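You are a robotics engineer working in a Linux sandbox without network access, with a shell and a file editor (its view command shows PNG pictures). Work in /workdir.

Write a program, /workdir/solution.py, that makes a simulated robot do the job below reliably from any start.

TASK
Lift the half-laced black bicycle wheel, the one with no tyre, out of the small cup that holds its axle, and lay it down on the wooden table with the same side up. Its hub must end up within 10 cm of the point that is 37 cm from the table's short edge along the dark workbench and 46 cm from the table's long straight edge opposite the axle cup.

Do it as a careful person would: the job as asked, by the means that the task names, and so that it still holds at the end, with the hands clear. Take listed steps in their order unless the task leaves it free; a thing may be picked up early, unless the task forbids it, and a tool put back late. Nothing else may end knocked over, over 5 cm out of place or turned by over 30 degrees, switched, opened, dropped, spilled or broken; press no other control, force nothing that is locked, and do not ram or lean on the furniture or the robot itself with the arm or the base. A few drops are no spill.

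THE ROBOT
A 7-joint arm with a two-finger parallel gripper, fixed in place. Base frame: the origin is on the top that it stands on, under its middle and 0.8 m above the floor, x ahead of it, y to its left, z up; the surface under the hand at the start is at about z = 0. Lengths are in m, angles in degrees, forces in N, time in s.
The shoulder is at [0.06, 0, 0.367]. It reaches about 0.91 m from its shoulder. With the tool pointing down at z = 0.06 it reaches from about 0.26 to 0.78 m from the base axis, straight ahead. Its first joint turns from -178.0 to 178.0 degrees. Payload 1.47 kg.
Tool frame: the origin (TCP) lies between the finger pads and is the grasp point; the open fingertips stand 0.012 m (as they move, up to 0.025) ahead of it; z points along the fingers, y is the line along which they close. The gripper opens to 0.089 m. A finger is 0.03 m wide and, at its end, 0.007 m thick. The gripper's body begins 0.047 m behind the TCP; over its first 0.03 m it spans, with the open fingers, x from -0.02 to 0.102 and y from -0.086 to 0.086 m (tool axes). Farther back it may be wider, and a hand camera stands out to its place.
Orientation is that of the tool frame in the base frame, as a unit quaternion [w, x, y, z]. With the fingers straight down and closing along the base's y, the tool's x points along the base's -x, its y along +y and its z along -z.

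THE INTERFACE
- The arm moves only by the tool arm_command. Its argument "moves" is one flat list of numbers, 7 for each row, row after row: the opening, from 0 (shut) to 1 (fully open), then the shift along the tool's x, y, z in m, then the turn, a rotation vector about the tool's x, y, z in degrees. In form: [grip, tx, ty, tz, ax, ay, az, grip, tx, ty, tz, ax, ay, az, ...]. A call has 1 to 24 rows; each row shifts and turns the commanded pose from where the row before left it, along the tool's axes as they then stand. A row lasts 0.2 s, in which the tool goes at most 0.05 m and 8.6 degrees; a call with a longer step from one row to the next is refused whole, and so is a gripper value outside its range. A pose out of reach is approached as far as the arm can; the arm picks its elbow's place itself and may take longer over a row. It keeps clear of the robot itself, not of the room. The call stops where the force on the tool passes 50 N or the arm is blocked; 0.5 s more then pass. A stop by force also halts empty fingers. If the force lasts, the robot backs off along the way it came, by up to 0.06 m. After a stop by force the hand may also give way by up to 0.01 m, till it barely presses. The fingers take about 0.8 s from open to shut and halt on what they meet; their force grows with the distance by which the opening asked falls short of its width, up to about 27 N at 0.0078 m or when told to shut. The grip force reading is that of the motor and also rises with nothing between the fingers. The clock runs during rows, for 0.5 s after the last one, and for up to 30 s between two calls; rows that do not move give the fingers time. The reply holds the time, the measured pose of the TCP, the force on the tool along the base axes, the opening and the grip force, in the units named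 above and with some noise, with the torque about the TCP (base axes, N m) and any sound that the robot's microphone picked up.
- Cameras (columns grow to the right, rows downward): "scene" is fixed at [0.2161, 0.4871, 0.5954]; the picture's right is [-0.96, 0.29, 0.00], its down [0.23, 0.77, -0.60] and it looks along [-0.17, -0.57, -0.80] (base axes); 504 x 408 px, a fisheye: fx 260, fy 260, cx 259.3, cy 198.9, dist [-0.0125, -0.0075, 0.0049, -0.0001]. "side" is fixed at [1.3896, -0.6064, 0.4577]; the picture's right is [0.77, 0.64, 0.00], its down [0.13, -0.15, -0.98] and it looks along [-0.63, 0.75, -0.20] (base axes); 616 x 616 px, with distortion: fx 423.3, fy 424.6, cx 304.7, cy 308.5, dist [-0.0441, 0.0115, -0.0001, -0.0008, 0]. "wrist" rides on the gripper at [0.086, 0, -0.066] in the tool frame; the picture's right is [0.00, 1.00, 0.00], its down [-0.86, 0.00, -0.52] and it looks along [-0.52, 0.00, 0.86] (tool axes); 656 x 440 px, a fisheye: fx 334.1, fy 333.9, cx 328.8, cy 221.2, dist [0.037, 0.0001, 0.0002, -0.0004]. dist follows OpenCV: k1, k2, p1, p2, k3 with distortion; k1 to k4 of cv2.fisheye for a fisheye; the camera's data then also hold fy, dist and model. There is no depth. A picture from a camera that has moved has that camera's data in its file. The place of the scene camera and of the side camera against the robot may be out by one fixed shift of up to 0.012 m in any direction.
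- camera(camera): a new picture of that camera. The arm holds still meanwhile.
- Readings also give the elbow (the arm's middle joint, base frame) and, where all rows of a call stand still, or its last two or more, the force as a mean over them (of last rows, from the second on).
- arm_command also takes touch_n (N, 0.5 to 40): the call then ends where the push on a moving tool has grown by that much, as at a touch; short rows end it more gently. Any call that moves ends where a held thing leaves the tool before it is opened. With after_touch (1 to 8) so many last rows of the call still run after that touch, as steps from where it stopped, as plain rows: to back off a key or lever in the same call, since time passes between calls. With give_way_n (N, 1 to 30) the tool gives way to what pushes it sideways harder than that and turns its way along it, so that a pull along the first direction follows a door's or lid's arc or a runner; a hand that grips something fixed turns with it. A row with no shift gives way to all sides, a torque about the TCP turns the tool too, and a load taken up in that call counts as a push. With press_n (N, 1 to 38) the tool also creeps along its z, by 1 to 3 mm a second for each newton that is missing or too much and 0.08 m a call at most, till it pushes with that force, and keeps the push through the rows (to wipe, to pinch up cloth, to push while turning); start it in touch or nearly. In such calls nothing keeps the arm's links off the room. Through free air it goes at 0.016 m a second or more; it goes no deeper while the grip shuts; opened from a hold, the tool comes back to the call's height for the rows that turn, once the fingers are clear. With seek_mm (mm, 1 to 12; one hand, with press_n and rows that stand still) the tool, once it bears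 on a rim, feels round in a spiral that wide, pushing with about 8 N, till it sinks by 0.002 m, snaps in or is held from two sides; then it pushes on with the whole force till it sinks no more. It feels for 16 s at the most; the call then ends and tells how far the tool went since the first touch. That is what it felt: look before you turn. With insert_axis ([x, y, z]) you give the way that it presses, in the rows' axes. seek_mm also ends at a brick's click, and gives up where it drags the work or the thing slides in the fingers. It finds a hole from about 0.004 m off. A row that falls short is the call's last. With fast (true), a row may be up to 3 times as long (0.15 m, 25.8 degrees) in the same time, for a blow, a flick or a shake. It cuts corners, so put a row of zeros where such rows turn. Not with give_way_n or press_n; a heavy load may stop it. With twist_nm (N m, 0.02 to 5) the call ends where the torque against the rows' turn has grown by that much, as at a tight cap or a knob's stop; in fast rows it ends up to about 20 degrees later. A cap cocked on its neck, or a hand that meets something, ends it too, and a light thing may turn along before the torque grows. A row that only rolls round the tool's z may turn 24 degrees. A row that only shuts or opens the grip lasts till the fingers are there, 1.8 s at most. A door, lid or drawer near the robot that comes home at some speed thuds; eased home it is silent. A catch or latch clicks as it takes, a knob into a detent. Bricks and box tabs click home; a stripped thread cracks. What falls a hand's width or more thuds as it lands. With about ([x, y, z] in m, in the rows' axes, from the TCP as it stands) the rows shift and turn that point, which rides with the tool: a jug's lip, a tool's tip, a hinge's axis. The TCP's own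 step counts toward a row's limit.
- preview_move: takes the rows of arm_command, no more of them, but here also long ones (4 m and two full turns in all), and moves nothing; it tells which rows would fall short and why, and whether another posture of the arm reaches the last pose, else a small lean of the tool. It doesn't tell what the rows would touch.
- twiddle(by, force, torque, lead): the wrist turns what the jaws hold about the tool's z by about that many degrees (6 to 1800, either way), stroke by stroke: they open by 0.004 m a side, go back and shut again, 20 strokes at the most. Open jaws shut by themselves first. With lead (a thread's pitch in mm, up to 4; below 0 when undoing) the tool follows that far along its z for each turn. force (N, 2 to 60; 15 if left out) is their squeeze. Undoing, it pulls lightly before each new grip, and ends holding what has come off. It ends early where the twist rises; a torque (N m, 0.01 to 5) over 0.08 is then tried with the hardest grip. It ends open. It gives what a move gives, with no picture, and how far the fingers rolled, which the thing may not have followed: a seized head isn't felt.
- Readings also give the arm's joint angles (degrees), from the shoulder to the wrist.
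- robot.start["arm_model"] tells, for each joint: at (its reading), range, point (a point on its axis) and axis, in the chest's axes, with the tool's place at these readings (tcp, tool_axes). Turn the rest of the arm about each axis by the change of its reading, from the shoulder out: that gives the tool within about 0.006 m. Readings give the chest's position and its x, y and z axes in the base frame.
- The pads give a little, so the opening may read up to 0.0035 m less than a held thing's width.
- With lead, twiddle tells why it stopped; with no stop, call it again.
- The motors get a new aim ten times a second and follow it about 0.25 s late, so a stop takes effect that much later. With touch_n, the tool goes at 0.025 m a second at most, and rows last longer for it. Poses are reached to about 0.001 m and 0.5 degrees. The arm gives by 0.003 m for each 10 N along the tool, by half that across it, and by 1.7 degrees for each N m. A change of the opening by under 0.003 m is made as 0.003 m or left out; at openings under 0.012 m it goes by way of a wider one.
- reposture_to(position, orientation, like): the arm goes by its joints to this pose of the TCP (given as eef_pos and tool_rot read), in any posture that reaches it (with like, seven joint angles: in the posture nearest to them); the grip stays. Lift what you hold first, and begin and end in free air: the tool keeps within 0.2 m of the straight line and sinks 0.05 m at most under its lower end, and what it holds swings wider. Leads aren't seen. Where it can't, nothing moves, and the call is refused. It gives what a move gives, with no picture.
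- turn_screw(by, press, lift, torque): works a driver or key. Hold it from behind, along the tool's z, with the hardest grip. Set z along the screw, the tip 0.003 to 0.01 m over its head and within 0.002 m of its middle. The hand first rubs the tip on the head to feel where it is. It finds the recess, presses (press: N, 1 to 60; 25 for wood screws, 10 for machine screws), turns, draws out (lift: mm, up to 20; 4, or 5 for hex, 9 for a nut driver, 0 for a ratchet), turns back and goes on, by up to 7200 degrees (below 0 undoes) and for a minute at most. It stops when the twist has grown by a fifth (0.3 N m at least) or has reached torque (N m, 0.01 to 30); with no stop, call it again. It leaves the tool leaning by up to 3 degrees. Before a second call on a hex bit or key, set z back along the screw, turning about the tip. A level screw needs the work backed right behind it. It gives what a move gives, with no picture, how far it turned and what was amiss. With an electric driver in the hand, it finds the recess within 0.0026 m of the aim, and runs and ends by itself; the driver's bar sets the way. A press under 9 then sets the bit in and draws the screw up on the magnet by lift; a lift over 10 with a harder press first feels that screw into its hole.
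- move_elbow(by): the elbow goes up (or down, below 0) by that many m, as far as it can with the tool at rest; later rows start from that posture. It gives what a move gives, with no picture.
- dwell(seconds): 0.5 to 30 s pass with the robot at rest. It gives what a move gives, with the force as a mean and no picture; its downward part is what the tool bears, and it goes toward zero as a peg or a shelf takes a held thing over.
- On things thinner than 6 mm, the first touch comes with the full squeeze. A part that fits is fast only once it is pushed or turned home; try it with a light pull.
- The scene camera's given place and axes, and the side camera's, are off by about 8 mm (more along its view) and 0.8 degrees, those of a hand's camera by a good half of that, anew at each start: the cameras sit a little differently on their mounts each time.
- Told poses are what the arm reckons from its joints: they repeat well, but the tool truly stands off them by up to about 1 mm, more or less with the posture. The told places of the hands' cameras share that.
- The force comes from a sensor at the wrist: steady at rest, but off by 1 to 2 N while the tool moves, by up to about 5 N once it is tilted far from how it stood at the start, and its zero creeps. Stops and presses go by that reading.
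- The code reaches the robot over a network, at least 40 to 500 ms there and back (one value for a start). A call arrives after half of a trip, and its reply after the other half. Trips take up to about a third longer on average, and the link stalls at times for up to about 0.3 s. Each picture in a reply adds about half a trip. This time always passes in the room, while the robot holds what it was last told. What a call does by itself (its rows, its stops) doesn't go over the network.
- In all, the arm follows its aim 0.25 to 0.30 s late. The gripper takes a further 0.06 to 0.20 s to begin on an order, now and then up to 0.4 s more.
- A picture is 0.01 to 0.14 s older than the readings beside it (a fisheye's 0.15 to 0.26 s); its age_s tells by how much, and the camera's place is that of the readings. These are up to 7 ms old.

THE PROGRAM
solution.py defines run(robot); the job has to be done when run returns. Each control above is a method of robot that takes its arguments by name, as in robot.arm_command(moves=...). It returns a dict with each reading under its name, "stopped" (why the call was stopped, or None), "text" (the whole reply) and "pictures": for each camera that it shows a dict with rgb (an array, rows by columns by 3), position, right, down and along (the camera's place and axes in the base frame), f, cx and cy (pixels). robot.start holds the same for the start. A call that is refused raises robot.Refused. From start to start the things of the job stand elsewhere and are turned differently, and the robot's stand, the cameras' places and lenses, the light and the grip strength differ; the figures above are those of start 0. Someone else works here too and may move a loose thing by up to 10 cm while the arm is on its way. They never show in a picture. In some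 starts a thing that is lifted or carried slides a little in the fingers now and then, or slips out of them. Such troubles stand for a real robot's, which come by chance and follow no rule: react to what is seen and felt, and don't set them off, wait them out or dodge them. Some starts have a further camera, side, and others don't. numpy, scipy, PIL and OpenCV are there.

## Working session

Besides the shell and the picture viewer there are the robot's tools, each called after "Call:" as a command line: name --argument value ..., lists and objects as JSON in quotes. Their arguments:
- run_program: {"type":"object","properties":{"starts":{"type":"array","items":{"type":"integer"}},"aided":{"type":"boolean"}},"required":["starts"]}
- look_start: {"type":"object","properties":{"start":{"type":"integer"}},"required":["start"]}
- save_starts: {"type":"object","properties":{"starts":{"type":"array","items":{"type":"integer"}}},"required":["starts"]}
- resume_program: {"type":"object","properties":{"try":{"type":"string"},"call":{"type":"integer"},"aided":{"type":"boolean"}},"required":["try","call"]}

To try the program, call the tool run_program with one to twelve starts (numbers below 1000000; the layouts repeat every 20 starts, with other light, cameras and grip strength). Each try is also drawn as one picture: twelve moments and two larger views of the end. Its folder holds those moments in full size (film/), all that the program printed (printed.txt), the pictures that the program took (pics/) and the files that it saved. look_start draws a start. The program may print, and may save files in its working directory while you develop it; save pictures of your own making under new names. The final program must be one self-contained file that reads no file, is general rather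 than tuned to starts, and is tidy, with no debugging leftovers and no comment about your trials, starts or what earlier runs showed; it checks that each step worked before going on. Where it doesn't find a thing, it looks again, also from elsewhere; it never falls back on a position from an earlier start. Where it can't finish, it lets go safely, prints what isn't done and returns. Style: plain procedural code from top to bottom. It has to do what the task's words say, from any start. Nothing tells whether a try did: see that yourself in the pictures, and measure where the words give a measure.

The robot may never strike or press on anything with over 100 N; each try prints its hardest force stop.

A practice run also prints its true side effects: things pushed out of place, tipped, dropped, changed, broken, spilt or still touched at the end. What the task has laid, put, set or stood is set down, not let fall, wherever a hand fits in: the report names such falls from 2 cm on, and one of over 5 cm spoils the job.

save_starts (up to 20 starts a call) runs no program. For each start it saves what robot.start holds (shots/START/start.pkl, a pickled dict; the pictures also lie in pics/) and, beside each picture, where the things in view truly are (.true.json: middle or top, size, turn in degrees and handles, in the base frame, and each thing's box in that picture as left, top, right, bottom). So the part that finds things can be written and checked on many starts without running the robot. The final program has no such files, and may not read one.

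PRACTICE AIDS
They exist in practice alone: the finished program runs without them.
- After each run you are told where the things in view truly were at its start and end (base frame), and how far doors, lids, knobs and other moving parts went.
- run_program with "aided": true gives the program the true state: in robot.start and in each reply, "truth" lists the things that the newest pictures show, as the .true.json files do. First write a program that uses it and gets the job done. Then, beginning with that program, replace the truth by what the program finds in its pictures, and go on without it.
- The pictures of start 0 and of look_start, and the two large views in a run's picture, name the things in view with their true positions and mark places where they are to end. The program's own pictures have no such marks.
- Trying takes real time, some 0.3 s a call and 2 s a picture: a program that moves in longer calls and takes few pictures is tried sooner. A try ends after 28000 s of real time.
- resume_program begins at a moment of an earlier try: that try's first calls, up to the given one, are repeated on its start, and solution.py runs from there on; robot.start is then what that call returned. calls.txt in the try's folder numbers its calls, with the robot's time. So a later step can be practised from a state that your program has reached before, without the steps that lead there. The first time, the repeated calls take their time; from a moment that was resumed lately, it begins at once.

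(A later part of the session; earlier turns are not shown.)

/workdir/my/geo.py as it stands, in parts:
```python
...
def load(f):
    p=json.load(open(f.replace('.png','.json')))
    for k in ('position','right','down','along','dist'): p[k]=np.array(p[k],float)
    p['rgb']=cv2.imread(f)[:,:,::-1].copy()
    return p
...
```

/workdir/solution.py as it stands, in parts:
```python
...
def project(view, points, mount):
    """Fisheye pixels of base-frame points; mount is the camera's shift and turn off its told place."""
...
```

View /workdir/my/a.png

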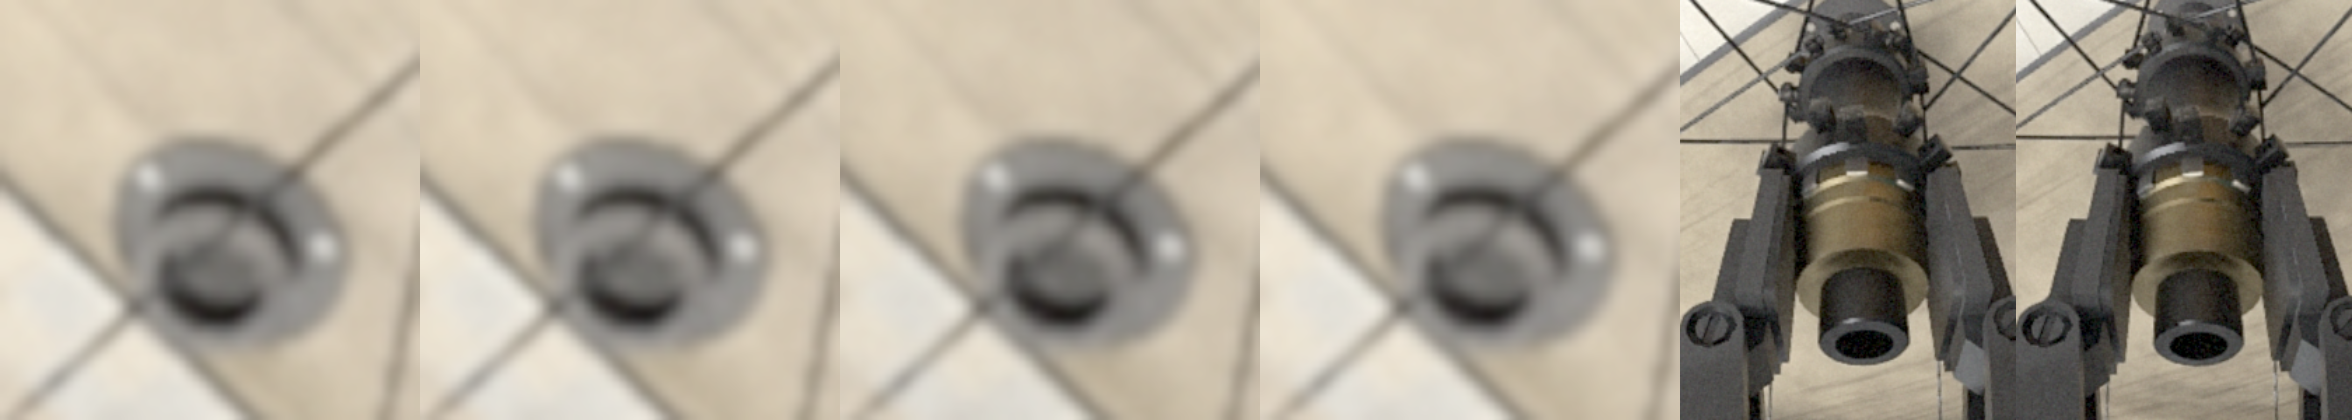

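```bash
cd /workdir && cat solution.py && ls runs my
```

```text
"""Lift the bicycle wheel out of its axle cup and lay it on the table, same side up.

The wrist camera finds the rim and the table's edges. The hand takes the hub by
its brass freehub body, carries the wheel low over the table and sets it down by feel.
"""
import cv2
import numpy as np
from scipy.ndimage import map_coordinates, maximum_filter
from scipy.optimize import least_squares
from scipy.spatial.transform import Rotation

UP = np.array([0.0, 0.0, 1.0])
OPEN, SHUT = 1.0, 0.0

# The task.
FROM_SHORT_EDGE = 0.37
FROM_LONG_EDGE = 0.46
ACCEPTED_MISS = 0.07                # the task allows 0.10; the rest is left for measuring errors

# The wheel. Lengths along the axle count upward from the middle of the rim.
RIM_OUTER = 0.3175
RIM_MID = 0.308
RIM_SECTION = np.array([[RIM_OUTER, 0.0143], [0.3035, 0.0143], [0.2985, 0.005],
                        [0.2985, -0.005], [0.3035, -0.0143], [RIM_OUTER, -0.0143]])
AXLE_END = 0.074
GRASP_POINT = 0.059                 # the pads then cover the freehub body, clear of the flange
FREEHUB_WIDTHS = (0.028, 0.039)
LEAST_WEIGHT = 5.0
REST_HEIGHT = 0.076                 # of the middle, when the wheel rests on its axle's end and its rim
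REST_TILT = np.radians(11.0)
LIFT = 0.03                         # clears the cup and flat tools

# The robot.
SHOULDER = np.array([0.06, 0.0, 0.0])
BASE_PLATE = np.array([[-0.20, -0.135], [0.145, 0.25]])
CAMERA_TILT = np.radians(31.0)
MOUNT_SPREAD = np.array([0.002, 0.002, 0.003, 0.004, 0.004, 0.004])
FULL_OPENING = 0.089
SURVEY_POSES = [[(-60, 0.48), (-20, 0.48), (20, 0.48)],         # bearing in degrees, reach
                [(40, 0.40), (0, 0.60), (-40, 0.58), (-90, 0.42)]]

# The top-down map of the table.
CELL = 0.005
MAP_ORIGIN = np.array([-0.5, -1.0, 0.0])
MAP_POINTS = MAP_ORIGIN + CELL * np.stack(np.meshgrid(np.arange(400), np.arange(400), [0]), -1)[:, :, 0]


# ---------------------------------------------------------------- geometry

def unit(vector):
    return vector / np.linalg.norm(vector, axis=-1, keepdims=True)


def heading(angle):
    return np.stack([np.cos(angle), np.sin(angle), np.zeros_like(angle)], -1)


def bearing(vector):
    return np.arctan2(vector[1], vector[0])


def turn(rotation_vector):
    return Rotation.from_rotvec(rotation_vector).as_matrix()


def leaning(angle, tilt=REST_TILT):
    """The axle's direction when the wheel's low side lies at that bearing."""
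    return np.cos(tilt) * UP + np.sin(tilt) * heading(angle)


def tool_axes(fingers, camera_side):
    x = unit(camera_side - fingers * (camera_side @ fingers))
    return np.column_stack([x, np.cross(fingers, x), fingers])


def tool_pose(reading):
    w, x, y, z = reading["tool_rot"]
    return np.array(reading["eef_pos"], float), Rotation.from_quat([x, y, z, w]).as_matrix()


def project(view, points, mount):
    """Fisheye pixels of base-frame points; mount is the camera's shift and turn off its told place."""
    axes = np.column_stack([view["right"], view["down"], view["along"]])
    local = ((points - view["position"]) @ axes - mount[:3]) @ turn(mount[3:])
    off_axis = np.hypot(local[..., 0], local[..., 1]) + 1e-9
    angle = np.arctan2(off_axis, local[..., 2])
    bent = angle * np.polyval([*view["dist"][::-1], 1.0], np.minimum(angle, 1.5) ** 2)
    return local[..., :2] * (bent / off_axis)[..., None] * [view["f"], view["fy"]] + [view["cx"], view["cy"]]


def sample(image, pixels, order=1, outside=0.0):
    return map_coordinates(image, [pixels[..., 1], pixels[..., 0]], order=order, cval=outside)


def make_view(reading, picture):
    """A wrist picture with its grey values and a mask of what the open hand doesn't hide."""
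    view = dict(picture)
    view["grey"] = cv2.GaussianBlur(view["rgb"].astype(np.float32).mean(2), (0, 0), 0.8)
    view["clear"] = np.zeros(view["grey"].shape, np.uint8)
    view["clear"][3:int(0.88 * len(view["clear"])), 3:-3] = 1
    position, axes = tool_pose(reading)
    for side in (-1, 1):
        finger = np.array([[x, side * y, z] for x in (-0.02, 0.018)
                           for y, z in ((0.04, 0.016), (0.056, 0.016), (0.04, -0.04), (0.064, -0.04))])
        outline = project(view, position + finger @ axes.T, np.zeros(6))
        cv2.fillConvexPoly(view["clear"], cv2.convexHull(outline.astype(np.int32)), 0)
    return view


# ---------------------------------------------------------------- finding the wheel

def radial_directions(axis, count):
    first = unit(np.cross([0.0, 1.0, 0.0], axis))
    angles = np.linspace(0, 2 * np.pi, count, endpoint=False)[:, None]
    return np.cos(angles) * first + np.sin(angles) * np.cross(axis, first)


def search_rim(views, mount):
    """Rough middle and axis of the resting wheel: the pose that best covers a thin dark ring."""
    bands = []
    for view in views:
        grey = cv2.medianBlur(view["grey"], 5)
        around = cv2.morphologyEx(grey, cv2.MORPH_CLOSE, np.ones((25, 25), np.uint8))
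        bands.append(np.clip(2 * (around - grey) / (around + 20), 0, 1) * view["clear"])
    centres = np.array([[x, y, REST_HEIGHT] for x in np.arange(0.2, 0.95, 0.012)
                        for y in np.arange(-0.7, 0.7, 0.012)])
    axes = [UP] + [leaning(angle) for angle in np.radians(np.arange(0, 360, 30))]
    scores = np.zeros((len(axes), len(centres)))
    for score, axis in zip(scores, axes):
        rings = centres[:, None] + RIM_MID * radial_directions(axis, 32)
        for view, band in zip(views, bands):
            score += sample(band, project(view, rings, mount), 0).mean(1)
    best_axis, best_centre = np.unravel_index(scores.argmax(), scores.shape)
    return centres[best_centre], axes[best_axis]


def rim_outline(view, centre, axis, mount):
    """Pixels along the rim's inner and outer outline, and the normals that point off the rim."""
    radial = radial_directions(axis, 120)
    middle = project(view, centre + RIM_MID * radial, mount)
    normal = unit(np.roll(middle, 1, 0) - np.roll(middle, -1, 0))[:, ::-1] * [1, -1]
    corners = centre + RIM_SECTION[:, :1, None] * radial + RIM_SECTION[:, 1:, None] * axis
    reach = ((project(view, corners, mount) - middle) * normal).sum(-1)
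    points = [middle + normal * extreme[:, None] for extreme in (reach.max(0), reach.min(0))]
    return np.vstack(points), np.vstack([normal, -normal])


def rim_edges(view, centre, axis, mount, window):
    """The strongest dark-to-light step within window pixels of each point of the expected outlines."""
    points, normals = rim_outline(view, centre, axis, mount)
    pixels = points[:, None] + np.arange(-window - 1, window + 1.1, 0.5)[:, None] * normals[:, None]
    profile = sample(view["grey"], pixels)
    step = profile[:, 4:] - profile[:, :-4]
    rows, peak = np.arange(len(step)), step.argmax(1)
    visible = sample(view["clear"], pixels, 0).all(1)
    strong = step[rows, peak] > 8 + 0.1 * profile[rows, peak]
    found = visible & strong & (peak > 0) & (peak < step.shape[1] - 1)
    return {"pixels": pixels[rows, peak + 2], "normals": normals, "found": found, "visible": visible}


def fit_rim(views, centre, axis, mount, calibrate=False):
    """The wheel's middle and axis from the rim's outlines, or None where they don't fit.

    With calibrate, the camera's mount is fitted too, which takes views from several sides.
    """
    def unpack(x):
        return x[:3], unit(np.append(x[3:5], 1.0)), x[5:] if calibrate else mount

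    def misfit(x, edges):
        gaps = [((rim_outline(view, *unpack(x))[0] - edge["pixels"]) * edge["normals"]).sum(1)[edge["found"]]
                for view, edge in zip(views, edges)]
        return np.concatenate(gaps)

    def cost(x, edges, scale):
        gaps = misfit(x, edges)
        terms = np.sign(gaps) * np.sqrt(np.log1p((gaps / scale) ** 2))
        if calibrate:
            return np.concatenate([terms, x[5:] / MOUNT_SPREAD, [(x[2] - REST_HEIGHT) / 0.0007]])
        return terms

    x = np.concatenate([centre, axis[:2] / axis[2], mount if calibrate else []])
    for window in (14, 10, 6, 4, 3):
        edges = [rim_edges(view, *unpack(x), window) for view in views]
        if sum(edge["found"].sum() for edge in edges) < 40:
            return None
        x = least_squares(cost, x, args=(edges, window / 3), x_scale=0.01, max_nfev=20).x
    centre, axis, mount = unpack(x)
    agreeing = (np.abs(misfit(x, edges)) < 2).sum() / sum(edge["visible"].sum() for edge in edges)
    if agreeing < 0.55 or abs(centre[2] - REST_HEIGHT) > 0.04 or axis[2] < np.cos(np.radians(25)):
        return None
    return {"centre": centre, "axis": axis, "mount": mount, "agree": agreeing}


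def same_pose(first, second, distance, degrees):
    return (np.linalg.norm(first["centre"] - second["centre"]) < distance
            and first["axis"] @ second["axis"] > np.cos(np.radians(degrees)))


# ---------------------------------------------------------------- finding the table

def map_table(views, mount):
    """Top-down maps of warmth (log red over blue) and log brightness; NaN where no picture shows them."""
    total, count = np.zeros(MAP_POINTS.shape), np.zeros(MAP_POINTS.shape[:2])
    for view in views:
        pixels = project(view, MAP_POINTS, mount).astype(np.float32)
        smooth = cv2.GaussianBlur(view["rgb"].astype(np.float32), (0, 0), 1.0)
        seen = sample(view["clear"], pixels, 0)
        total += np.log(cv2.remap(smooth, pixels, None, cv2.INTER_LINEAR) + 8) * seen[..., None]
        count += seen
    colour = total / np.where(count > 0, count, np.nan)[..., None]
    return colour[..., 0] - colour[..., 2], colour.mean(2)


def read_map(layer, points):
    return sample(layer, (points - MAP_ORIGIN)[..., :2] / CELL, outside=np.nan)


def find_table(views, cup, mount):
    """The goal, from the corner of the workbench's edge and the long edge far from the cup, or None.

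    The wood is warmer in colour than what lies beyond both edges, and brighter than the workbench.
    """
    warmth, brightness = map_table(views, mount)

    def drop(values, full, axis):
        step = np.roll(values, 2, axis) - np.roll(values, -2, axis)
        return np.tanh(np.maximum(np.nan_to_num(step), 0) / full)

    def mean_before(values, length, axis):
        count = int(length / CELL)
        sums = np.cumsum(values, axis)
        return np.maximum(sums - np.roll(sums, count, axis), 0) / count

    def best_corner(angle, side):
        to_bench, to_long = heading(angle), heading(angle + side * np.pi / 2)
        points = (cup * [1, 1, 0] + np.arange(-0.5, 1.0, CELL)[:, None, None] * to_bench
                  + np.arange(-0.1, 1.2, CELL)[None, :, None] * to_long)
        warm, bright = read_map(warmth, points), read_map(brightness, points)
        short_edge = mean_before(drop(warm, 0.2, 0) * drop(bright, 0.8, 0), 0.65, 1)
        long_edge = mean_before(drop(warm, 0.15, 1), 0.55, 0)
        score = np.sqrt(short_edge * long_edge)
        best = np.unravel_index(score.argmax(), score.shape)
        return {"score": score[best], "corner": points[best], "to_bench": to_bench, "to_long": to_long,
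                "angle": angle, "side": side}

    table = max((best_corner(angle, side) for angle in np.radians(np.arange(0, 360, 3)) for side in (-1, 1)),
                key=lambda corner: corner["score"])
    table = max((best_corner(table["angle"] + change, table["side"])
                 for change in np.radians(np.arange(-3, 3.1, 0.5))), key=lambda corner: corner["score"])
    if table["score"] < 0.35:
        return None
    table["goal"] = table["corner"] - FROM_SHORT_EDGE * table["to_bench"] - FROM_LONG_EDGE * table["to_long"]
    return table


def choose_spot(table):
    """The place nearest to the goal where the rim keeps off the robot's base plate and the workbench."""
    offsets = np.array([reach * heading(angle) for reach in np.arange(0, 0.046, 0.005)
                        for angle in np.radians(np.arange(0, 360, 10))])
    spots = table["goal"] + offsets
    to_plate = np.linalg.norm(spots[:, :2] - np.clip(spots[:, :2], *BASE_PLATE), axis=1)
    to_edge = (table["corner"] - spots) @ table["to_bench"]
    room = np.minimum(np.minimum(to_plate, to_edge) - RIM_OUTER, 0.04)
    return spots[np.argmax(room - 0.1 * np.linalg.norm(offsets, axis=1))]


def choose_lean(views, table, spot, mount):
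    """The bearing for the rim's low side: toward the long edge, or aside from it to find bare wood."""
    warmth, brightness = map_table(views, mount)
    wood = spot + 0.15 * heading(bearing(table["to_long"]) + np.linspace(-1.5, 1.5, 60))
    strange = ((np.abs(warmth - np.nanmedian(read_map(warmth, wood))) > 0.25)
               | (np.abs(brightness - np.nanmedian(read_map(brightness, wood))) > 0.6))
    cluttered = maximum_filter(strange, 9).astype(float)
    changes = np.radians(np.arange(-75, 76, 15))
    leans = bearing(table["to_long"]) + changes
    low_arcs = spot + RIM_MID * heading(leans[:, None] + np.radians(np.arange(-36, 37, 2)))
    clutter = np.nan_to_num(read_map(cluttered, low_arcs), nan=1.0).mean(1)
    return leans[np.argmin(clutter + 0.03 * np.abs(changes))]


# ---------------------------------------------------------------- moving

def send(arm, rows, **options):
    """Run rows at the present grip; tell whether all of them ran."""
    for first in range(0, len(rows), 24):
        moves = [float(value) for row in rows[first:first + 24] for value in (arm["grip"], *row)]
        arm["reading"] = arm["robot"].arm_command(moves=moves, **options)
        if arm["reading"]["stopped"]:
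            print("DBG stop", arm["reading"]["stopped"], arm["reading"]["eef_pos"], arm["reading"]["force"], arm["reading"]["opening"])
            return False
    return True


def move(arm, position, axes=None, step=0.04, degrees=8.0, **options):
    """Go straight to a pose, by at most step and degrees a row; tell whether nothing stopped the move."""
    start, start_axes = tool_pose(arm["reading"])
    rotation = np.zeros(3) if axes is None else Rotation.from_matrix(start_axes.T @ axes).as_rotvec()
    count = int(max(np.linalg.norm(position - start) / step, np.degrees(np.linalg.norm(rotation)) / degrees)) + 1
    rows = [[*((position - start) / count) @ start_axes @ turn(rotation * i / count), *np.degrees(rotation / count)]
            for i in range(count)]
    return send(arm, rows, **options)


def reach(arm, position, axes):
    """Move through free air, and check the arrival."""
    for _ in range(2):
        if not move(arm, position, axes):
            break
        arrived, arrived_axes = tool_pose(arm["reading"])
        if np.linalg.norm(arrived - position) < 0.01 and np.trace(arrived_axes.T @ axes) > 2.99:
            return
    raise RuntimeError(f"the arm did not get to {np.round(position, 2)}")


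def set_grip(arm, grip):
    arm["grip"] = grip
    send(arm, [np.zeros(6)])


def weigh(arm):
    """The downward load on the hand, in N."""
    arm["reading"] = arm["robot"].dwell(seconds=0.5)
    r = arm["reading"]; print("DBG weigh", r["time_s"], r["eef_pos"], r["force"], r["torque"], r["opening"], r["grasp_force"], r.get("sound"))
    return arm["empty_force"] - arm["reading"]["force"][2]


def look(arm, wait=0.5):
    arm["reading"] = arm["robot"].dwell(seconds=wait)
    return make_view(arm["reading"], arm["robot"].camera(camera="wrist")["pictures"]["wrist"])


def rise(arm, height):
    position, _ = tool_pose(arm["reading"])
    if position[2] < height and not move(arm, np.append(position[:2], height)):
        raise RuntimeError("the hand was stopped on its way up")


def survey(arm, poses):
    """Pictures straight down from high over the table, with the wrist joint in the middle of its range."""
    rise(arm, 0.40)
    views = []
    for degrees, distance in poses:
        outward = heading(np.radians(degrees))
        position = SHOULDER + distance * outward + 0.62 * UP
        axes = tool_axes(np.sin(CAMERA_TILT) * outward - np.cos(CAMERA_TILT) * UP, outward)
        if views:
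            reach(arm, position, axes)
        else:
            arm["reading"] = arm["robot"].reposture_to(
                position=position.tolist(), orientation=np.roll(Rotation.from_matrix(axes).as_quat(), 1).tolist(),
                like=[degrees, 0, 0, 90, 0, 60, 0])
            if arm["reading"]["stopped"]:
                raise RuntimeError("the arm was stopped on its way to look at the table")
        views.append(look(arm))
    return views


def hover(arm, wheel, roll, height):
    """Hold the hand on the axle's line, its camera side turned by roll from the outward direction."""
    centre, axis = wheel["centre"], wheel["axis"]
    outward = bearing(centre - SHOULDER)
    now = bearing(tool_pose(arm["reading"])[1][:, 0]) - outward
    across_middle = np.sin(now) * np.sin(roll) < 0
    for angle in [0.0, roll] if across_middle else [roll]:
        reach(arm, centre + (AXLE_END + height) * axis, tool_axes(-axis, heading(outward + angle)))


# ---------------------------------------------------------------- the steps of the job

def find_wheel(arm, calibrate=False):
    """Find the wheel from high up, then measure it from two opposite sides over its axle."""
    views = []
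    for poses in SURVEY_POSES:
        views += survey(arm, poses)
        wheel = fit_rim(views, *search_rim(views, arm["mount"]), arm["mount"], calibrate)
        print("DBG rough", wheel)
        if wheel is None:
            continue
        close_views = []
        for roll in (np.pi / 2, -np.pi / 2):
            hover(arm, wheel, roll, 0.18)
            close_views.append(look(arm))
        wheel = fit_rim(views + close_views, wheel["centre"], wheel["axis"], wheel["mount"], calibrate)
        print("DBG fine", wheel)
        if wheel is not None:
            arm["mount"] = wheel["mount"]
            return wheel, views
        views = []
    raise RuntimeError("the wheel was not found")


def look_at_wheel(arm, wheel, wait=0.5):
    """The wheel's pose in a new picture, if it is still about where it was."""
    return fit_rim([look(arm, wait)], wheel["centre"], wheel["axis"], arm["mount"])


def holds_freehub(arm):
    return FREEHUB_WIDTHS[0] < arm["reading"]["opening"] < FREEHUB_WIDTHS[1]


def grasp(arm, wheel, lean):
    """Take the freehub body from above; tell whether the fingers have it.

    They close along the lean that the wheel is to have, so that it cannot swing between the pads.
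    """
    outward = bearing(wheel["centre"] - SHOULDER)
    hover(arm, wheel, (lean - outward) % np.pi - np.pi / 2, 0.11)
    now = look_at_wheel(arm, wheel)
    print("DBG pregrasp", now)
    if now is None or not same_pose(wheel, now, 0.008, 2.0):
        return False
    axes = tool_axes(-wheel["axis"], tool_pose(arm["reading"])[1][:, 0])
    reach(arm, wheel["centre"] + (AXLE_END + 0.03) * wheel["axis"], axes)
    if not move(arm, wheel["centre"] + GRASP_POINT * wheel["axis"], axes, step=0.005, touch_n=5):
        return False
    arm["empty_force"] = 0.0
    arm["empty_force"] = -weigh(arm)
    set_grip(arm, SHUT)
    weigh(arm)
    return holds_freehub(arm)


def carry(arm, spot, lean):
    """Lift the held wheel and bring it over the spot; tell whether it is there and still held well."""
    start, start_axes = tool_pose(arm["reading"])
    lifted = start + LIFT * UP
    end = spot + (REST_HEIGHT + LIFT) * UP + GRASP_POINT * leaning(lean)
    end_axes = tool_axes(-leaning(lean), start_axes[:, 0])
    move(arm, lifted, step=0.005)
    if weigh(arm) < LEAST_WEIGHT or not holds_freehub(arm):
        return False
    rotation = Rotation.from_matrix(start_axes.T @ end_axes).as_rotvec()
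    legs = int(np.linalg.norm(end - lifted) / 0.12) + 1
    for share in np.arange(1, legs + 1) / legs:
        arrived = move(arm, lifted + share * (end - lifted), start_axes @ turn(share * rotation),
                       step=0.005, degrees=0.8, touch_n=6)
        if weigh(arm) < LEAST_WEIGHT or not holds_freehub(arm) or not arrived:
            return False
    return True


def set_down(arm):
    """Lower the hand until the table bears the wheel; tell whether it does."""
    if weigh(arm) > LEAST_WEIGHT:
        position, _ = tool_pose(arm["reading"])
        move(arm, np.append(position[:2], REST_HEIGHT + GRASP_POINT - 0.012), step=0.002, touch_n=4)
    for _ in range(15):
        load = weigh(arm)
        if load < 1.0:
            return True
        down = -UP @ tool_pose(arm["reading"])[1]
        send(arm, [[*(0.0005 + 0.00025 * load) * down, 0, 0, 0]])
    return False


def let_go(arm):
    """Open a little first, so that the fingers calm the nearly balanced wheel; then draw back along the axle."""
    if arm["grip"] != OPEN:
        if arm["reading"]["opening"] > 0.01:
            set_grip(arm, min(OPEN, (arm["reading"]["opening"] + 0.005) / FULL_OPENING))
            arm["reading"] = arm["robot"].dwell(seconds=2)
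        set_grip(arm, OPEN)
    position, axes = tool_pose(arm["reading"])
    if arm["reading"]["opening"] < 0.08 or not move(arm, position - 0.06 * axes[:, 2], step=0.01):
        raise RuntimeError("the hand did not come free of the wheel")
    rise(arm, 0.35)


def wait_for_rest(arm, wheel):
    """The wheel's pose once pictures some seconds apart agree, or None if it isn't seen there at rest."""
    wheel = look_at_wheel(arm, wheel)
    calm = 0
    for _ in range(15):
        before, wheel = wheel, wheel and look_at_wheel(arm, wheel, wait=1.5)
        print("DBG rest", wheel)
        if wheel is None:
            return None
        calm = calm + 1 if same_pose(before, wheel, 0.002, 0.5) else 0
        if calm == 2:
            return wheel
    return None


def lies_at(wheel, goal):
    """Whether the wheel rests on its axle's end and its rim, with the hub near the goal."""
    return (np.linalg.norm((wheel["centre"] - goal)[:2]) < ACCEPTED_MISS
            and abs(wheel["centre"][2] - REST_HEIGHT) < 0.01
            and abs(np.arccos(wheel["axis"][2]) - REST_TILT) < np.radians(3))


def move_wheel(arm):
    wheel, views = find_wheel(arm, calibrate=True)
    table = find_table(views, wheel["centre"], arm["mount"])
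    if table is None:
        views += survey(arm, SURVEY_POSES[1])
        table = find_table(views, wheel["centre"], arm["mount"])
    if table is None:
        raise RuntimeError("the table's edges were not found")
    spot = choose_spot(table)
    print("DBG table", table, spot)

    for _ in range(6):
        lean = choose_lean(views, table, spot, arm["mount"])
        print("DBG lean", np.degrees(lean))
        carried = grasp(arm, wheel, lean) and carry(arm, spot, lean)
        if arm["grip"] == SHUT and not set_down(arm):
            raise RuntimeError("the table did not take the wheel's weight")
        let_go(arm)
        wheel = wait_for_rest(arm, {"centre": spot + REST_HEIGHT * UP, "axis": leaning(lean)}) if carried else None
        if wheel is None or not lies_at(wheel, table["goal"]):
            wheel, views = find_wheel(arm)
            wheel = wait_for_rest(arm, wheel) or wheel
        if lies_at(wheel, table["goal"]):
            return np.linalg.norm((wheel["centre"] - table["goal"])[:2])
    raise RuntimeError("the wheel does not lie at its place after several attempts")


def run(robot):
    arm = {"robot": robot, "reading": robot.start, "grip": OPEN, "mount": np.zeros(6), "empty_force": 0.0}
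    try:
        miss = move_wheel(arm)
        print(f"Done: the wheel lies on the table, its hub {100 * miss:.1f} cm from the goal.")
    except (RuntimeError, robot.Refused) as trouble:
        print(f"Not done: the wheel is not known to lie at its place, because {trouble}.")
        if arm["grip"] != OPEN:
            set_down(arm)
            let_go(arm)
my:
a.png
aided1.py
b.png
fits.pkl
geo.py
lib_motion.py
log.py
m_scene0.png
m_scene1.png
m_side0.png
m_side1.png
m_wrist0.png
m_wrist1.png
mont.py
mont2.py
t1.py
t2.py
t3.py
t4.py
t5.py
t6.py
t7.py
t8.py
vis.py

runs:
002_start1
003_start0
004_start18
004_start7
005_start7
006_start0
006_start14
006_start16
006_start18
006_start2
006_start35
006_start4
006_start59
006_start6
006_start7
006_start8
006_start9
007_start20
007_start27
007_start36
007_start38
```

```bash
cd /workdir && cat my/geo.py my/log.py my/mont2.py; ls runs/004_start7 runs/004_start7/pics runs/007_start36 runs/007_start36/pics; cat runs/007_start36/calls.txt | cut -c1-200 | head -150
```

```text
import numpy as np, cv2, json, glob
def load(f):
    p=json.load(open(f.replace('.png','.json')))
    for k in ('position','right','down','along','dist'): p[k]=np.array(p[k],float)
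    p['rgb']=cv2.imread(f)[:,:,::-1].copy()
    return p
def project(p,P):
    d=np.asarray(P,float)-p['position']
    x,y,z=d@p['right'],d@p['down'],d@p['along']
    r=np.hypot(x,y)+1e-12; th=np.arctan2(r,z); k=p['dist']
    if p['model']=='fisheye':
        t2=th*th; s=th*(1+t2*(k[0]+t2*(k[1]+t2*(k[2]+t2*k[3]))))/r
        return np.stack([p['cx']+p['f']*s*x,p['cy']+p['fy']*s*y],-1)
    a,b=x/z,y/z; r2=a*a+b*b; s=1+r2*(k[0]+r2*(k[1]+r2*k[4]))
    return np.stack([p['cx']+p['f']*(a*s+2*k[2]*a*b+k[3]*(r2+2*a*a)),p['cy']+p['fy']*(b*s+k[2]*(r2+2*b*b)+2*k[3]*a*b)],-1)
def rays(p,uv):
    uv=np.asarray(uv,float); a=(uv[...,0]-p['cx'])/p['f']; b=(uv[...,1]-p['cy'])/p['fy']
    rd=np.hypot(a,b)+1e-12; th=rd.copy(); k=p['dist']
    for _ in range(8):
        t2=th*th; th=rd/(1+t2*(k[0]+t2*(k[1]+t2*(k[2]+t2*k[3]))))
    s=np.sin(th)/rd
    return (a*s)[...,None]*p['right']+(b*s)[...,None]*p['down']+np.cos(th)[...,None]*p['along']
def tri(obs):
    A=np.zeros((3,3));b=np.zeros(3)
    for p,uv in obs:
        d=rays(p,np.array(uv,float));M=np.eye(3)-np.outer(d,d);A+=M;b+=M@p['position']
    X=np.linalg.solve(A,b)
    return X,[np.round(project(p,X)-uv,1) for p,uv in obs]
def circle(c,n,r,m=200):
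    n=np.array(n,float);n/=np.linalg.norm(n);a=np.cross(n,[0,1,0]);a/=np.linalg.norm(a);b=np.cross(n,a)
    t=np.linspace(0,2*np.pi,m,endpoint=False)[:,None]
    return c+r*(np.cos(t)*a+np.sin(t)*b)
import sys,re
s=open(sys.argv[1]+'/printed.txt').read()
s=re.sub(r"'mount': array\(\[.*?\]\), ","",s,flags=re.S).replace('array','').replace('np.float64','')
s=re.sub(r"(\.\d{4})\d+",r"\1",s); s=re.sub(r" +"," ",s)
for l in s.splitlines():
    if not l.startswith('DBG table'): print(l[4:200] if l.startswith('DBG') else l)
import sys,glob,cv2,numpy as np
d=sys.argv[1]; out=sys.argv[2]; cols=int(sys.argv[3]) if len(sys.argv)>3 else 3
sc=float(sys.argv[4]) if len(sys.argv)>4 else 1
fs=sorted(glob.glob(d+'/pics/*wrist.png'))
ims=[]
for f in fs:
    im=cv2.imread(f); im=cv2.resize(im,None,fx=sc,fy=sc,interpolation=cv2.INTER_AREA); cv2.putText(im,f.split('/')[-1][:3],(5,25),0,0.8,(0,255,255),2); ims.append(im)
while len(ims)%cols: ims.append(np.zeros_like(ims[0]))
cv2.imwrite(out,np.vstack([np.hstack(ims[i:i+cols]) for i in range(0,len(ims),cols)]))
runs/004_start7:
calls.txt
film
film.png
pics
printed.txt
solution.py

runs/004_start7/pics:
000_scene.json
000_scene.png
000_side.json
000_side.png
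000_wrist.json
000_wrist.png
003_wrist.json
003_wrist.png
006_wrist.json
006_wrist.png
008_wrist.json
008_wrist.png
011_wrist.json
011_wrist.png
013_wrist.json
013_wrist.png
016_wrist.json
016_wrist.png
018_wrist.json
018_wrist.png
020_wrist.json
020_wrist.png
023_wrist.json
023_wrist.png
026_wrist.json
026_wrist.png
032_wrist.json
032_wrist.png
043_wrist.json
043_wrist.png
044_side.json
044_side.png
048_wrist.json
048_wrist.png
059_wrist.json
059_wrist.png
063_wrist.json
063_wrist.png
066_wrist.json
066_wrist.png

runs/007_start36:
calls.txt
film
film.png
pics
printed.txt
solution.py

runs/007_start36/pics:
000_scene.json
000_scene.png
000_side.json
000_side.png
000_wrist.json
000_wrist.png
005_wrist.json
005_wrist.png
008_wrist.json
008_wrist.png
012_wrist.json
012_wrist.png
016_wrist.json
016_wrist.png
021_wrist.json
021_wrist.png
025_wrist.json
025_wrist.png
048_wrist.json
048_wrist.png
052_wrist.json
052_wrist.png
055_wrist.json
055_wrist.png
059_wrist.json
059_wrist.png
064_wrist.json
064_wrist.png
066_wrist.json
066_wrist.png
069_wrist.json
069_wrist.png
071_wrist.json
071_wrist.png
075_wrist.json
075_wrist.png
097_wrist.json
097_wrist.png
101_wrist.json
101_wrist.png
104_wrist.json
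104_wrist.png
108_wrist.json
108_wrist.png
113_wrist.json
113_wrist.png
115_wrist.json
115_wrist.png
117_wrist.json
117_wrist.png
120_wrist.json
120_wrist.png
123_wrist.json
123_wrist.png
130_wrist.json
130_wrist.png
133_wrist.json
133_wrist.png
137_wrist.json
137_wrist.png
140_wrist.json
140_wrist.png
145_wrist.json
145_wrist.png
147_wrist.json
147_wrist.png
149_wrist.json
149_wrist.png
152_wrist.json
152_wrist.png
155_wrist.json
155_wrist.png
184_wrist.json
184_wrist.png
187_wrist.json
187_wrist.png
191_wrist.json
191_wrist.png
194_wrist.json
194_wrist.png
198_wrist.json
198_wrist.png
201_wrist.json
201_wrist.png
203_wrist.json
203_wrist.png
205_wrist.json
205_wrist.png
208_wrist.json
208_wrist.png
234_wrist.json
234_wrist.png
236_wrist.json
236_wrist.png
238_wrist.json
238_wrist.png
1 1.1 s arm_command
2 4.6 s reposture_to
3 5.8 s dwell
4 6.0 s camera
5 8.7 s arm_command
6 9.9 s dwell
7 10.2 s camera
8 12.9 s arm_command
9 14.2 s dwell
10 14.4 s camera
11 18.9 s arm_command
12 20.1 s dwell
13 20.4 s camera
14 23.8 s arm_command
15 26.9 s arm_command
16 28.1 s dwell
17 28.4 s camera
18 32.9 s arm_command
19 34.1 s dwell
20 34.3 s camera
21 36.0 s arm_command
22 38.8 s arm_command
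23 40.0 s dwell
24 41.7 s arm_command
25 43.0 s dwell
26 45.1 s arm_command
27 46.4 s dwell
28 47.6 s dwell
29 48.8 s dwell
30 50.2 s arm_command
31 52.9 s dwell
32 54.6 s arm_command
33 56.5 s arm_command
34 58.3 s arm_command
35 59.5 s arm_command
36 62.5 s reposture_to
37 63.7 s dwell
38 64.0 s camera
39 67.4 s arm_command
40 68.7 s dwell
41 68.9 s camera
42 71.5 s arm_command
43 72.8 s dwell
44 73.0 s camera
45 77.4 s arm_command
46 78.6 s dwell
47 78.9 s camera
48 82.1 s arm_command
49 86.0 s arm_command
50 87.3 s dwell
51 87.5 s camera
52 89.1 s dwell
53 89.3 s camera
54 91.7 s dwell
55 92.0 s camera
56 94.4 s dwell
57 94.6 s camera
58 96.4 s arm_command
59 97.7 s dwell
60 98.0 s camera
61 99.5 s arm_command
62 102.3 s arm_command
63 103.5 s dwell
64 105.2 s arm_command
65 106.4 s dwell
66 108.4 s arm_command
67 109.6 s dwell
68 110.9 s dwell
69 112.1 s dwell
70 113.8 s arm_command
71 116.5 s dwell
72 118.2 s arm_command
73 120.4 s arm_command
74 121.9 s arm_command
75 123.0 s arm_command
76 126.0 s reposture_to
77 127.3 s dwell
78 127.5 s camera
79 130.3 s arm_command
80 131.5 s dwell
81 131.7 s camera
82 135.2 s arm_command
83 136.4 s dwell
84 136.7 s camera
85 141.1 s arm_command
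86 142.3 s dwell
87 142.6 s camera
88 145.8 s arm_command
89 148.9 s arm_command
90 150.2 s dwell
91 150.4 s camera
92 152.1 s dwell
93 152.4 s camera
94 154.9 s dwell
95 155.1 s camera
96 157.5 s dwell
97 157.8 s camera
98 159.7 s arm_command
99 160.9 s dwell
100 161.2 s camera
101 163.4 s arm_command
102 164.3 s arm_command
103 165.5 s arm_command
104 168.5 s reposture_to
105 169.7 s dwell
106 170.1 s camera
107 173.6 s arm_command
108 174.8 s dwell
109 175.1 s camera
110 177.7 s arm_command
111 178.9 s dwell
112 179.2 s camera
113 183.5 s arm_command
114 184.8 s dwell
115 185.0 s camera
116 188.4 s arm_command
117 191.6 s arm_command
118 192.8 s dwell
119 193.1 s camera
120 194.7 s dwell
121 194.9 s camera
122 197.3 s dwell
123 197.5 s camera
124 200.2 s dwell
125 200.4 s camera
126 202.9 s arm_command
127 204.2 s dwell
128 204.4 s camera
129 205.7 s arm_command
130 208.4 s arm_command
131 209.7 s dwell
132 211.5 s arm_command
133 212.7 s dwell
134 215.7 s arm_command
135 216.9 s dwell
136 222.4 s arm_command
137 223.7 s dwell
138 227.9 s arm_command
139 229.1 s dwell
140 230.3 s dwell
141 234.4 s arm_command
142 235.6 s dwell
143 236.6 s arm_command
144 237.9 s dwell
145 240.7 s arm_command
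146 243.4 s dwell
147 244.9 s arm_command
148 247.3 s arm_command
149 248.8 s arm_command
150 249.9 s arm_command
```

View /workdir/runs/004_start7/pics/032_wrist.png

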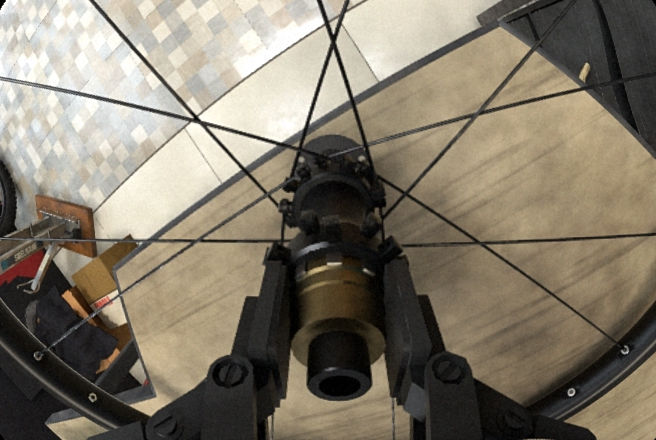

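```bash
cd /workdir && cat > my/t9.py <<'EOF'
import sys,json,glob; sys.path.insert(0,'my'); sys.path.insert(0,'.')
import numpy as np, cv2, geo
import solution as S
def tool_from_cam(p):
    Rc=np.column_stack([p['right'],p['down'],p['along']])
    t=np.radians(31.0)
    Rtc=np.column_stack([[0,1,0],[-np.cos(t),0,-np.sin(t)],[-np.sin(t),0,np.cos(t)]])
    Rt=Rc@Rtc.T
    return p['position']-Rt@[0.086,0,-0.066],Rt
for f in sys.argv[1:]:
    p=geo.load(f); pos,R=tool_from_cam(p)
    z=np.arange(-0.02,0.08,0.001)
    pts=np.stack(np.meshgrid([0.016],np.linspace(-0.007,0.007,9),z,indexing='ij'),-1)[0]
    px=geo.project(p,pos+pts@R.T).astype(np.float32)
    c=cv2.remap(p['rgb'].astype(np.float32),px,None,cv2.INTER_LINEAR).mean(0)
    b=(c[:,0]-c[:,2])
    print(f); print(np.round(b).astype(int))
    st=np.convolve(b,[-1]*10+[1]*10,'same')/10
    print('edge',z[st.argmax()],st.max())
EOF
python my/t9.py runs/004_start7/pics/032_wrist.png runs/004_start7/pics/043_wrist.png; cat runs/004_start7/pics/032_wrist.json; python my/log.py runs/007_start36
```

```text
runs/004_start7/pics/032_wrist.png
[ 6  8  9  9  7  8  8  8  7  8 10  9 11 15 17 15 16 18 25 34 36 37 39 39
 39 38 39 40 41 43 43 43 42 39 38 39 40 40 42 44 41 35 30 28 21 17 12  8
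  5  3  0  0 -1 -2 -2 -1  1  4  4  4  4  4  4  4  4  4  3  4  5  7  9 10
 10 11 11 10 10  9  8  8  8  8  8  8  7  6  6  6  5  5  5  5  4  3  3  3
  3  2  2  1]
edge 0.02500000000000004 32.03347282409668
runs/004_start7/pics/043_wrist.png
[ 7  8  9  9  7  7  8  8  8  8  8 10 12 15 16 13 14 18 27 31 33 34 35 36
 35 34 35 37 37 38 39 39 39 36 38 39 40 41 44 45 40 34 28 25 19 15 11  7
  5  3  1  0 -1 -2 -1  0  2  3  3  4  4  4  4  4  4  4  5  5  6  9 10 11
 11 10 10  9  8  8  7  8  7  8  8  7  6  7  7  6  6  5  4  4  4  4  4  4
  3  2  3  3]
edge 0.02500000000000004 31.84185085296631
{"position": [0.685, 0.1513, 0.2134], "right": [0.2292, -0.9685, -0.0974], "down": [-0.898, -0.2491, 0.3628], "along": [-0.3756, 0.0043, -0.9268], "f": 334.1, "cx": 328.8, "cy": 221.2, "fy": 333.9, "dist": [0.037, 0.0001, 0.0002, -0.0004], "model": "fisheye", "age_s": 0.166}rough {'centre': ([0.6898, 0.2216, 0.0764]), 'axis': ([-0.1287, -0.1285, 0.9833]), 'agree': (0.9006)}
fine {'centre': ([0.6907, 0.2208, 0.0769]), 'axis': ([-0.1319, -0.1330, 0.9822]), 'agree': (0.8857)}
lean -135.0
pregrasp {'centre': ([0.6918, 0.2132, 0.0759 ]), 'axis': ([-0.1296, -0.1536, 0.9795]), 'agree': (0.9333)}
weigh 40.0 [0.6829, 0.213, 0.1354] [0.3, 0.1, 0.1] [-0.01, 0.05, 0.0] 0.0888 0.0 None
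weigh 43.0 [0.6827, 0.2127, 0.1353] [-1.0, -1.4, 0.2] [-0.06, 0.05, 0.0] 0.0349 28.1 None
weigh 46.4 [0.6826, 0.2127, 0.1647] [-0.6, -1.4, 0.0] [-0.1, -0.04, -0.03] 0.0323 27.9 None
weigh 47.6 [0.6826, 0.2127, 0.1647] [-0.5, -1.3, 0.3] [-0.1, -0.01, -0.03] 0.0323 27.6 None
weigh 48.8 [0.6826, 0.2128, 0.1647] [-0.5, -1.3, 0.3] [-0.08, -0.01, -0.03] 0.0323 28.0 None
rough {'centre': ([0.6903, 0.2199, 0.0897]), 'axis': ([-0.1664, -0.1515 , 0.9743]), 'agree': (0.9055)}
fine {'centre': ([0.6901, 0.2197, 0.0896]), 'axis': ([-0.1682, -0.1535, 0.9737]), 'agree': (0.8958)}
rest {'centre': ([0.6890, 0.2189, 0.0893]), 'axis': ([-0.1718, -0.1568, 0.9725]), 'agree': (0.8384)}
rest {'centre': ([0.6889, 0.2189, 0.0892]), 'axis': ([-0.1723, -0.1566, 0.9724 ]), 'agree': (0.8396)}
lean -135.0
pregrasp {'centre': ([0.6911, 0.2133, 0.0890]), 'axis': ([-0.1679, -0.1693, 0.9711]), 'agree': (0.9021)}
weigh 103.5 [0.6777, 0.2092, 0.1453] [0.0, -0.2, 0.2] [0.02, 0.0, -0.01] 0.0883 0.2 None
weigh 106.4 [0.678, 0.2096, 0.1425] [0.0, 0.1, -2.5] [-0.07, 0.11, -0.01] 0.0349 28.2 None
stop stopped in row 7: the held thing left the tool; the commanded pose is now the measured one [0.6775, 0.2092, 0.1717] [0.4, 0.4, -0.7] 0.0188
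weigh 109.6 [0.6777, 0.2091, 0.1717] [-0.3, -0.5, 0.3] [-0.05, -0.01, -0.03] 0.0188 27.5 None
weigh 110.9 [0.6775, 0.2091, 0.1717] [-0.4, -0.6, 0.1] [0.0, -0.04, -0.02] 0.0188 27.8 None
weigh 112.1 [0.6775, 0.2091, 0.1717] [-0.4, -0.7, 0.1] [0.01, -0.02, -0.02] 0.0188 27.5 None
rough {'centre': ([0.6903 , 0.2203, 0.0771]), 'axis': ([-0.1278, -0.1309, 0.9831]), 'agree': (0.9077)}
fine {'centre': ([0.6900, 0.2203, 0.0767]), 'axis': ([-0.1310, -0.1318, 0.9825]), 'agree': (0.8947)}
rest {'centre': ([0.6872, 0.2203, 0.0761]), 'axis': ([-0.1404, -0.1336, 0.9810]), 'agree': (0.8863)}
rest {'centre': ([0.6879, 0.2204, 0.0762]), 'axis': ([-0.1377, -0.1331, 0.9814]), 'agree': (0.8863)}
lean -135.0
pregrasp {'centre': ([0.6916, 0.2124, 0.0759]), 'axis': ([-0.1292, -0.1533, 0.9796]), 'agree': (0.9347)}
rough {'centre': ([0.6906 , 0.2202, 0.0770]), 'axis': ([-0.1262, -0.1309, 0.9833]), 'agree': (0.8933)}
fine {'centre': ([0.6898, 0.2201, 0.0766]), 'axis': ([-0.1323, -0.1330, 0.9822 ]), 'agree': (0.8920)}
rest {'centre': ([0.6880, 0.2196, 0.0764]), 'axis': ([-0.1386, -0.1350, 0.9810]), 'agree': (0.8863)}
rest {'centre': ([0.6887, 0.2186, 0.0762]), 'axis': ([-0.1366, -0.1380, 0.9809]), 'agree': (0.9015)}
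lean -135.0
pregrasp {'centre': ([0.6923 , 0.2118 , 0.0756]), 'axis': ([-0.1275, -0.1546 , 0.9796]), 'agree': (0.9462)}
weigh 209.7 [0.6802, 0.2105, 0.1338] [0.0, 0.2, 0.3] [-0.03, 0.0, -0.01] 0.0883 0.0 None
weigh 212.7 [0.6811, 0.2119, 0.1345] [2.1, 2.3, 1.1] [-0.22, 0.24, -0.03] 0.0349 27.6 None
weigh 216.9 [0.6802, 0.2108, 0.1643] [-0.1, 0.1, -8.4] [-0.09, 0.05, -0.01] 0.0349 26.7 None
weigh 223.7 [0.6236, 0.109, 0.1628] [0.0, 0.3, -8.3] [-0.11, 0.06, -0.01] 0.0349 27.6 None
stop stopped in row 17: the force on the tool changed by as much as was asked; the commanded pose now lies on the row's line, as far along as the tool got [0.5838, 0.0412, 0.1635] [-0.1, 0.1, -8.3
weigh 229.1 [0.5838, 0.0417, 0.1635] [0.0, 0.2, -8.4] [-0.11, 0.08, -0.01] 0.0344 27.9 None
weigh 230.3 [0.5838, 0.0417, 0.1635] [-0.2, 0.2, -8.4] [-0.11, 0.05, -0.01] 0.0344 28.1 None
stop stopped in row 17: the force on the tool changed by as much as was asked; the commanded pose now lies on the row's line, as far along as the tool got [0.584, 0.0412, 0.137] [-0.3, 0.1, -7.7] 
weigh 235.6 [0.5844, 0.0412, 0.137] [0.0, 0.2, -8.0] [-0.14, 0.13, -0.01] 0.0344 28.1 None
weigh 237.9 [0.5844, 0.041, 0.137] [-0.1, 0.1, 0.1] [-0.21, 0.22, 0.03] 0.0344 27.5 None
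rough {'centre': ([0.5923 , 0.0492, 0.0746]), 'axis': ([-0.1393, -0.1149 , 0.9835]), 'agree': (0.9478)}
fine {'centre': ([0.5925, 0.0493, 0.0742]), 'axis': ([-0.1377, -0.1147, 0.9838]), 'agree': (0.9264)}
rest {'centre': ([0.5920, 0.0481, 0.0739]), 'axis': ([-0.1392, -0.1169, 0.9833 ]), 'agree': (0.8923)}
rest {'centre': ([0.5920, 0.0470, 0.0736]), 'axis': ([-0.1399, -0.1204, 0.9828]), 'agree': (0.9007)}
lean -135.0
pregrasp {'centre': ([0.5896 , 0.0470 , 0.0735]), 'axis': ([-0.1465, -0.1201, 0.9818 ]), 'agree': (0.9375)}
weigh 292.9 [0.5842, 0.0406, 0.1322] [0.1, 0.0, 0.2] [0.0, 0.01, 0.0] 0.0888 0.1 None
weigh 296.2 [0.5843, 0.0404, 0.1323] [0.2, 0.5, 0.1] [0.13, -0.04, -0.02] 0.0349 27.6 None
weigh 299.6 [0.5843, 0.0405, 0.1619] [0.1, 0.1, -8.5] [-0.09, 0.06, 0.0] 0.0349 28.1 None
weigh 304.7 [0.5453, -0.0292, 0.1624] [-0.2, 0.3, -8.4] [-0.12, 0.01, -0.01] 0.0349 27.1 None
weigh 310.0 [0.5063, -0.0988, 0.164] [0.1, 0.3, -8.4] [-0.14, 0.06, -0.01] 0.0349 28.1 None
weigh 311.2 [0.5063, -0.0988, 0.164] [0.1, 0.3, -8.4] [-0.13, 0.07, -0.01] 0.0349 27.5 None
stop stopped in row 19: the force on the tool changed by as much as was asked; the commanded pose now lies on the row's line, as far along as the tool got [0.5059, -0.1001, 0.1325] [-0.1, 0.4, -7.
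weigh 316.9 [0.5061, -0.1, 0.1325] [0.3, 0.4, -6.7] [-0.23, 0.13, 0.03] 0.0349 27.8 None
weigh 319.1 [0.5061, -0.1001, 0.1325] [0.2, 0.7, 0.4] [-0.17, 0.18, -0.06] 0.0349 28.2 None
rest {'centre': ([ 0.5120, -0.0942, 0.0731]), 'axis': ([-0.0891, -0.1648, 0.9822]), 'agree': (0.9777)}
rest {'centre': ([ 0.5116, -0.0926 , 0.0733]), 'axis': ([-0.0903, -0.1600, 0.9829]), 'agree': (0.9703)}
Done: the wheel lies on the table, its hub 0.3 cm from the goal.
```

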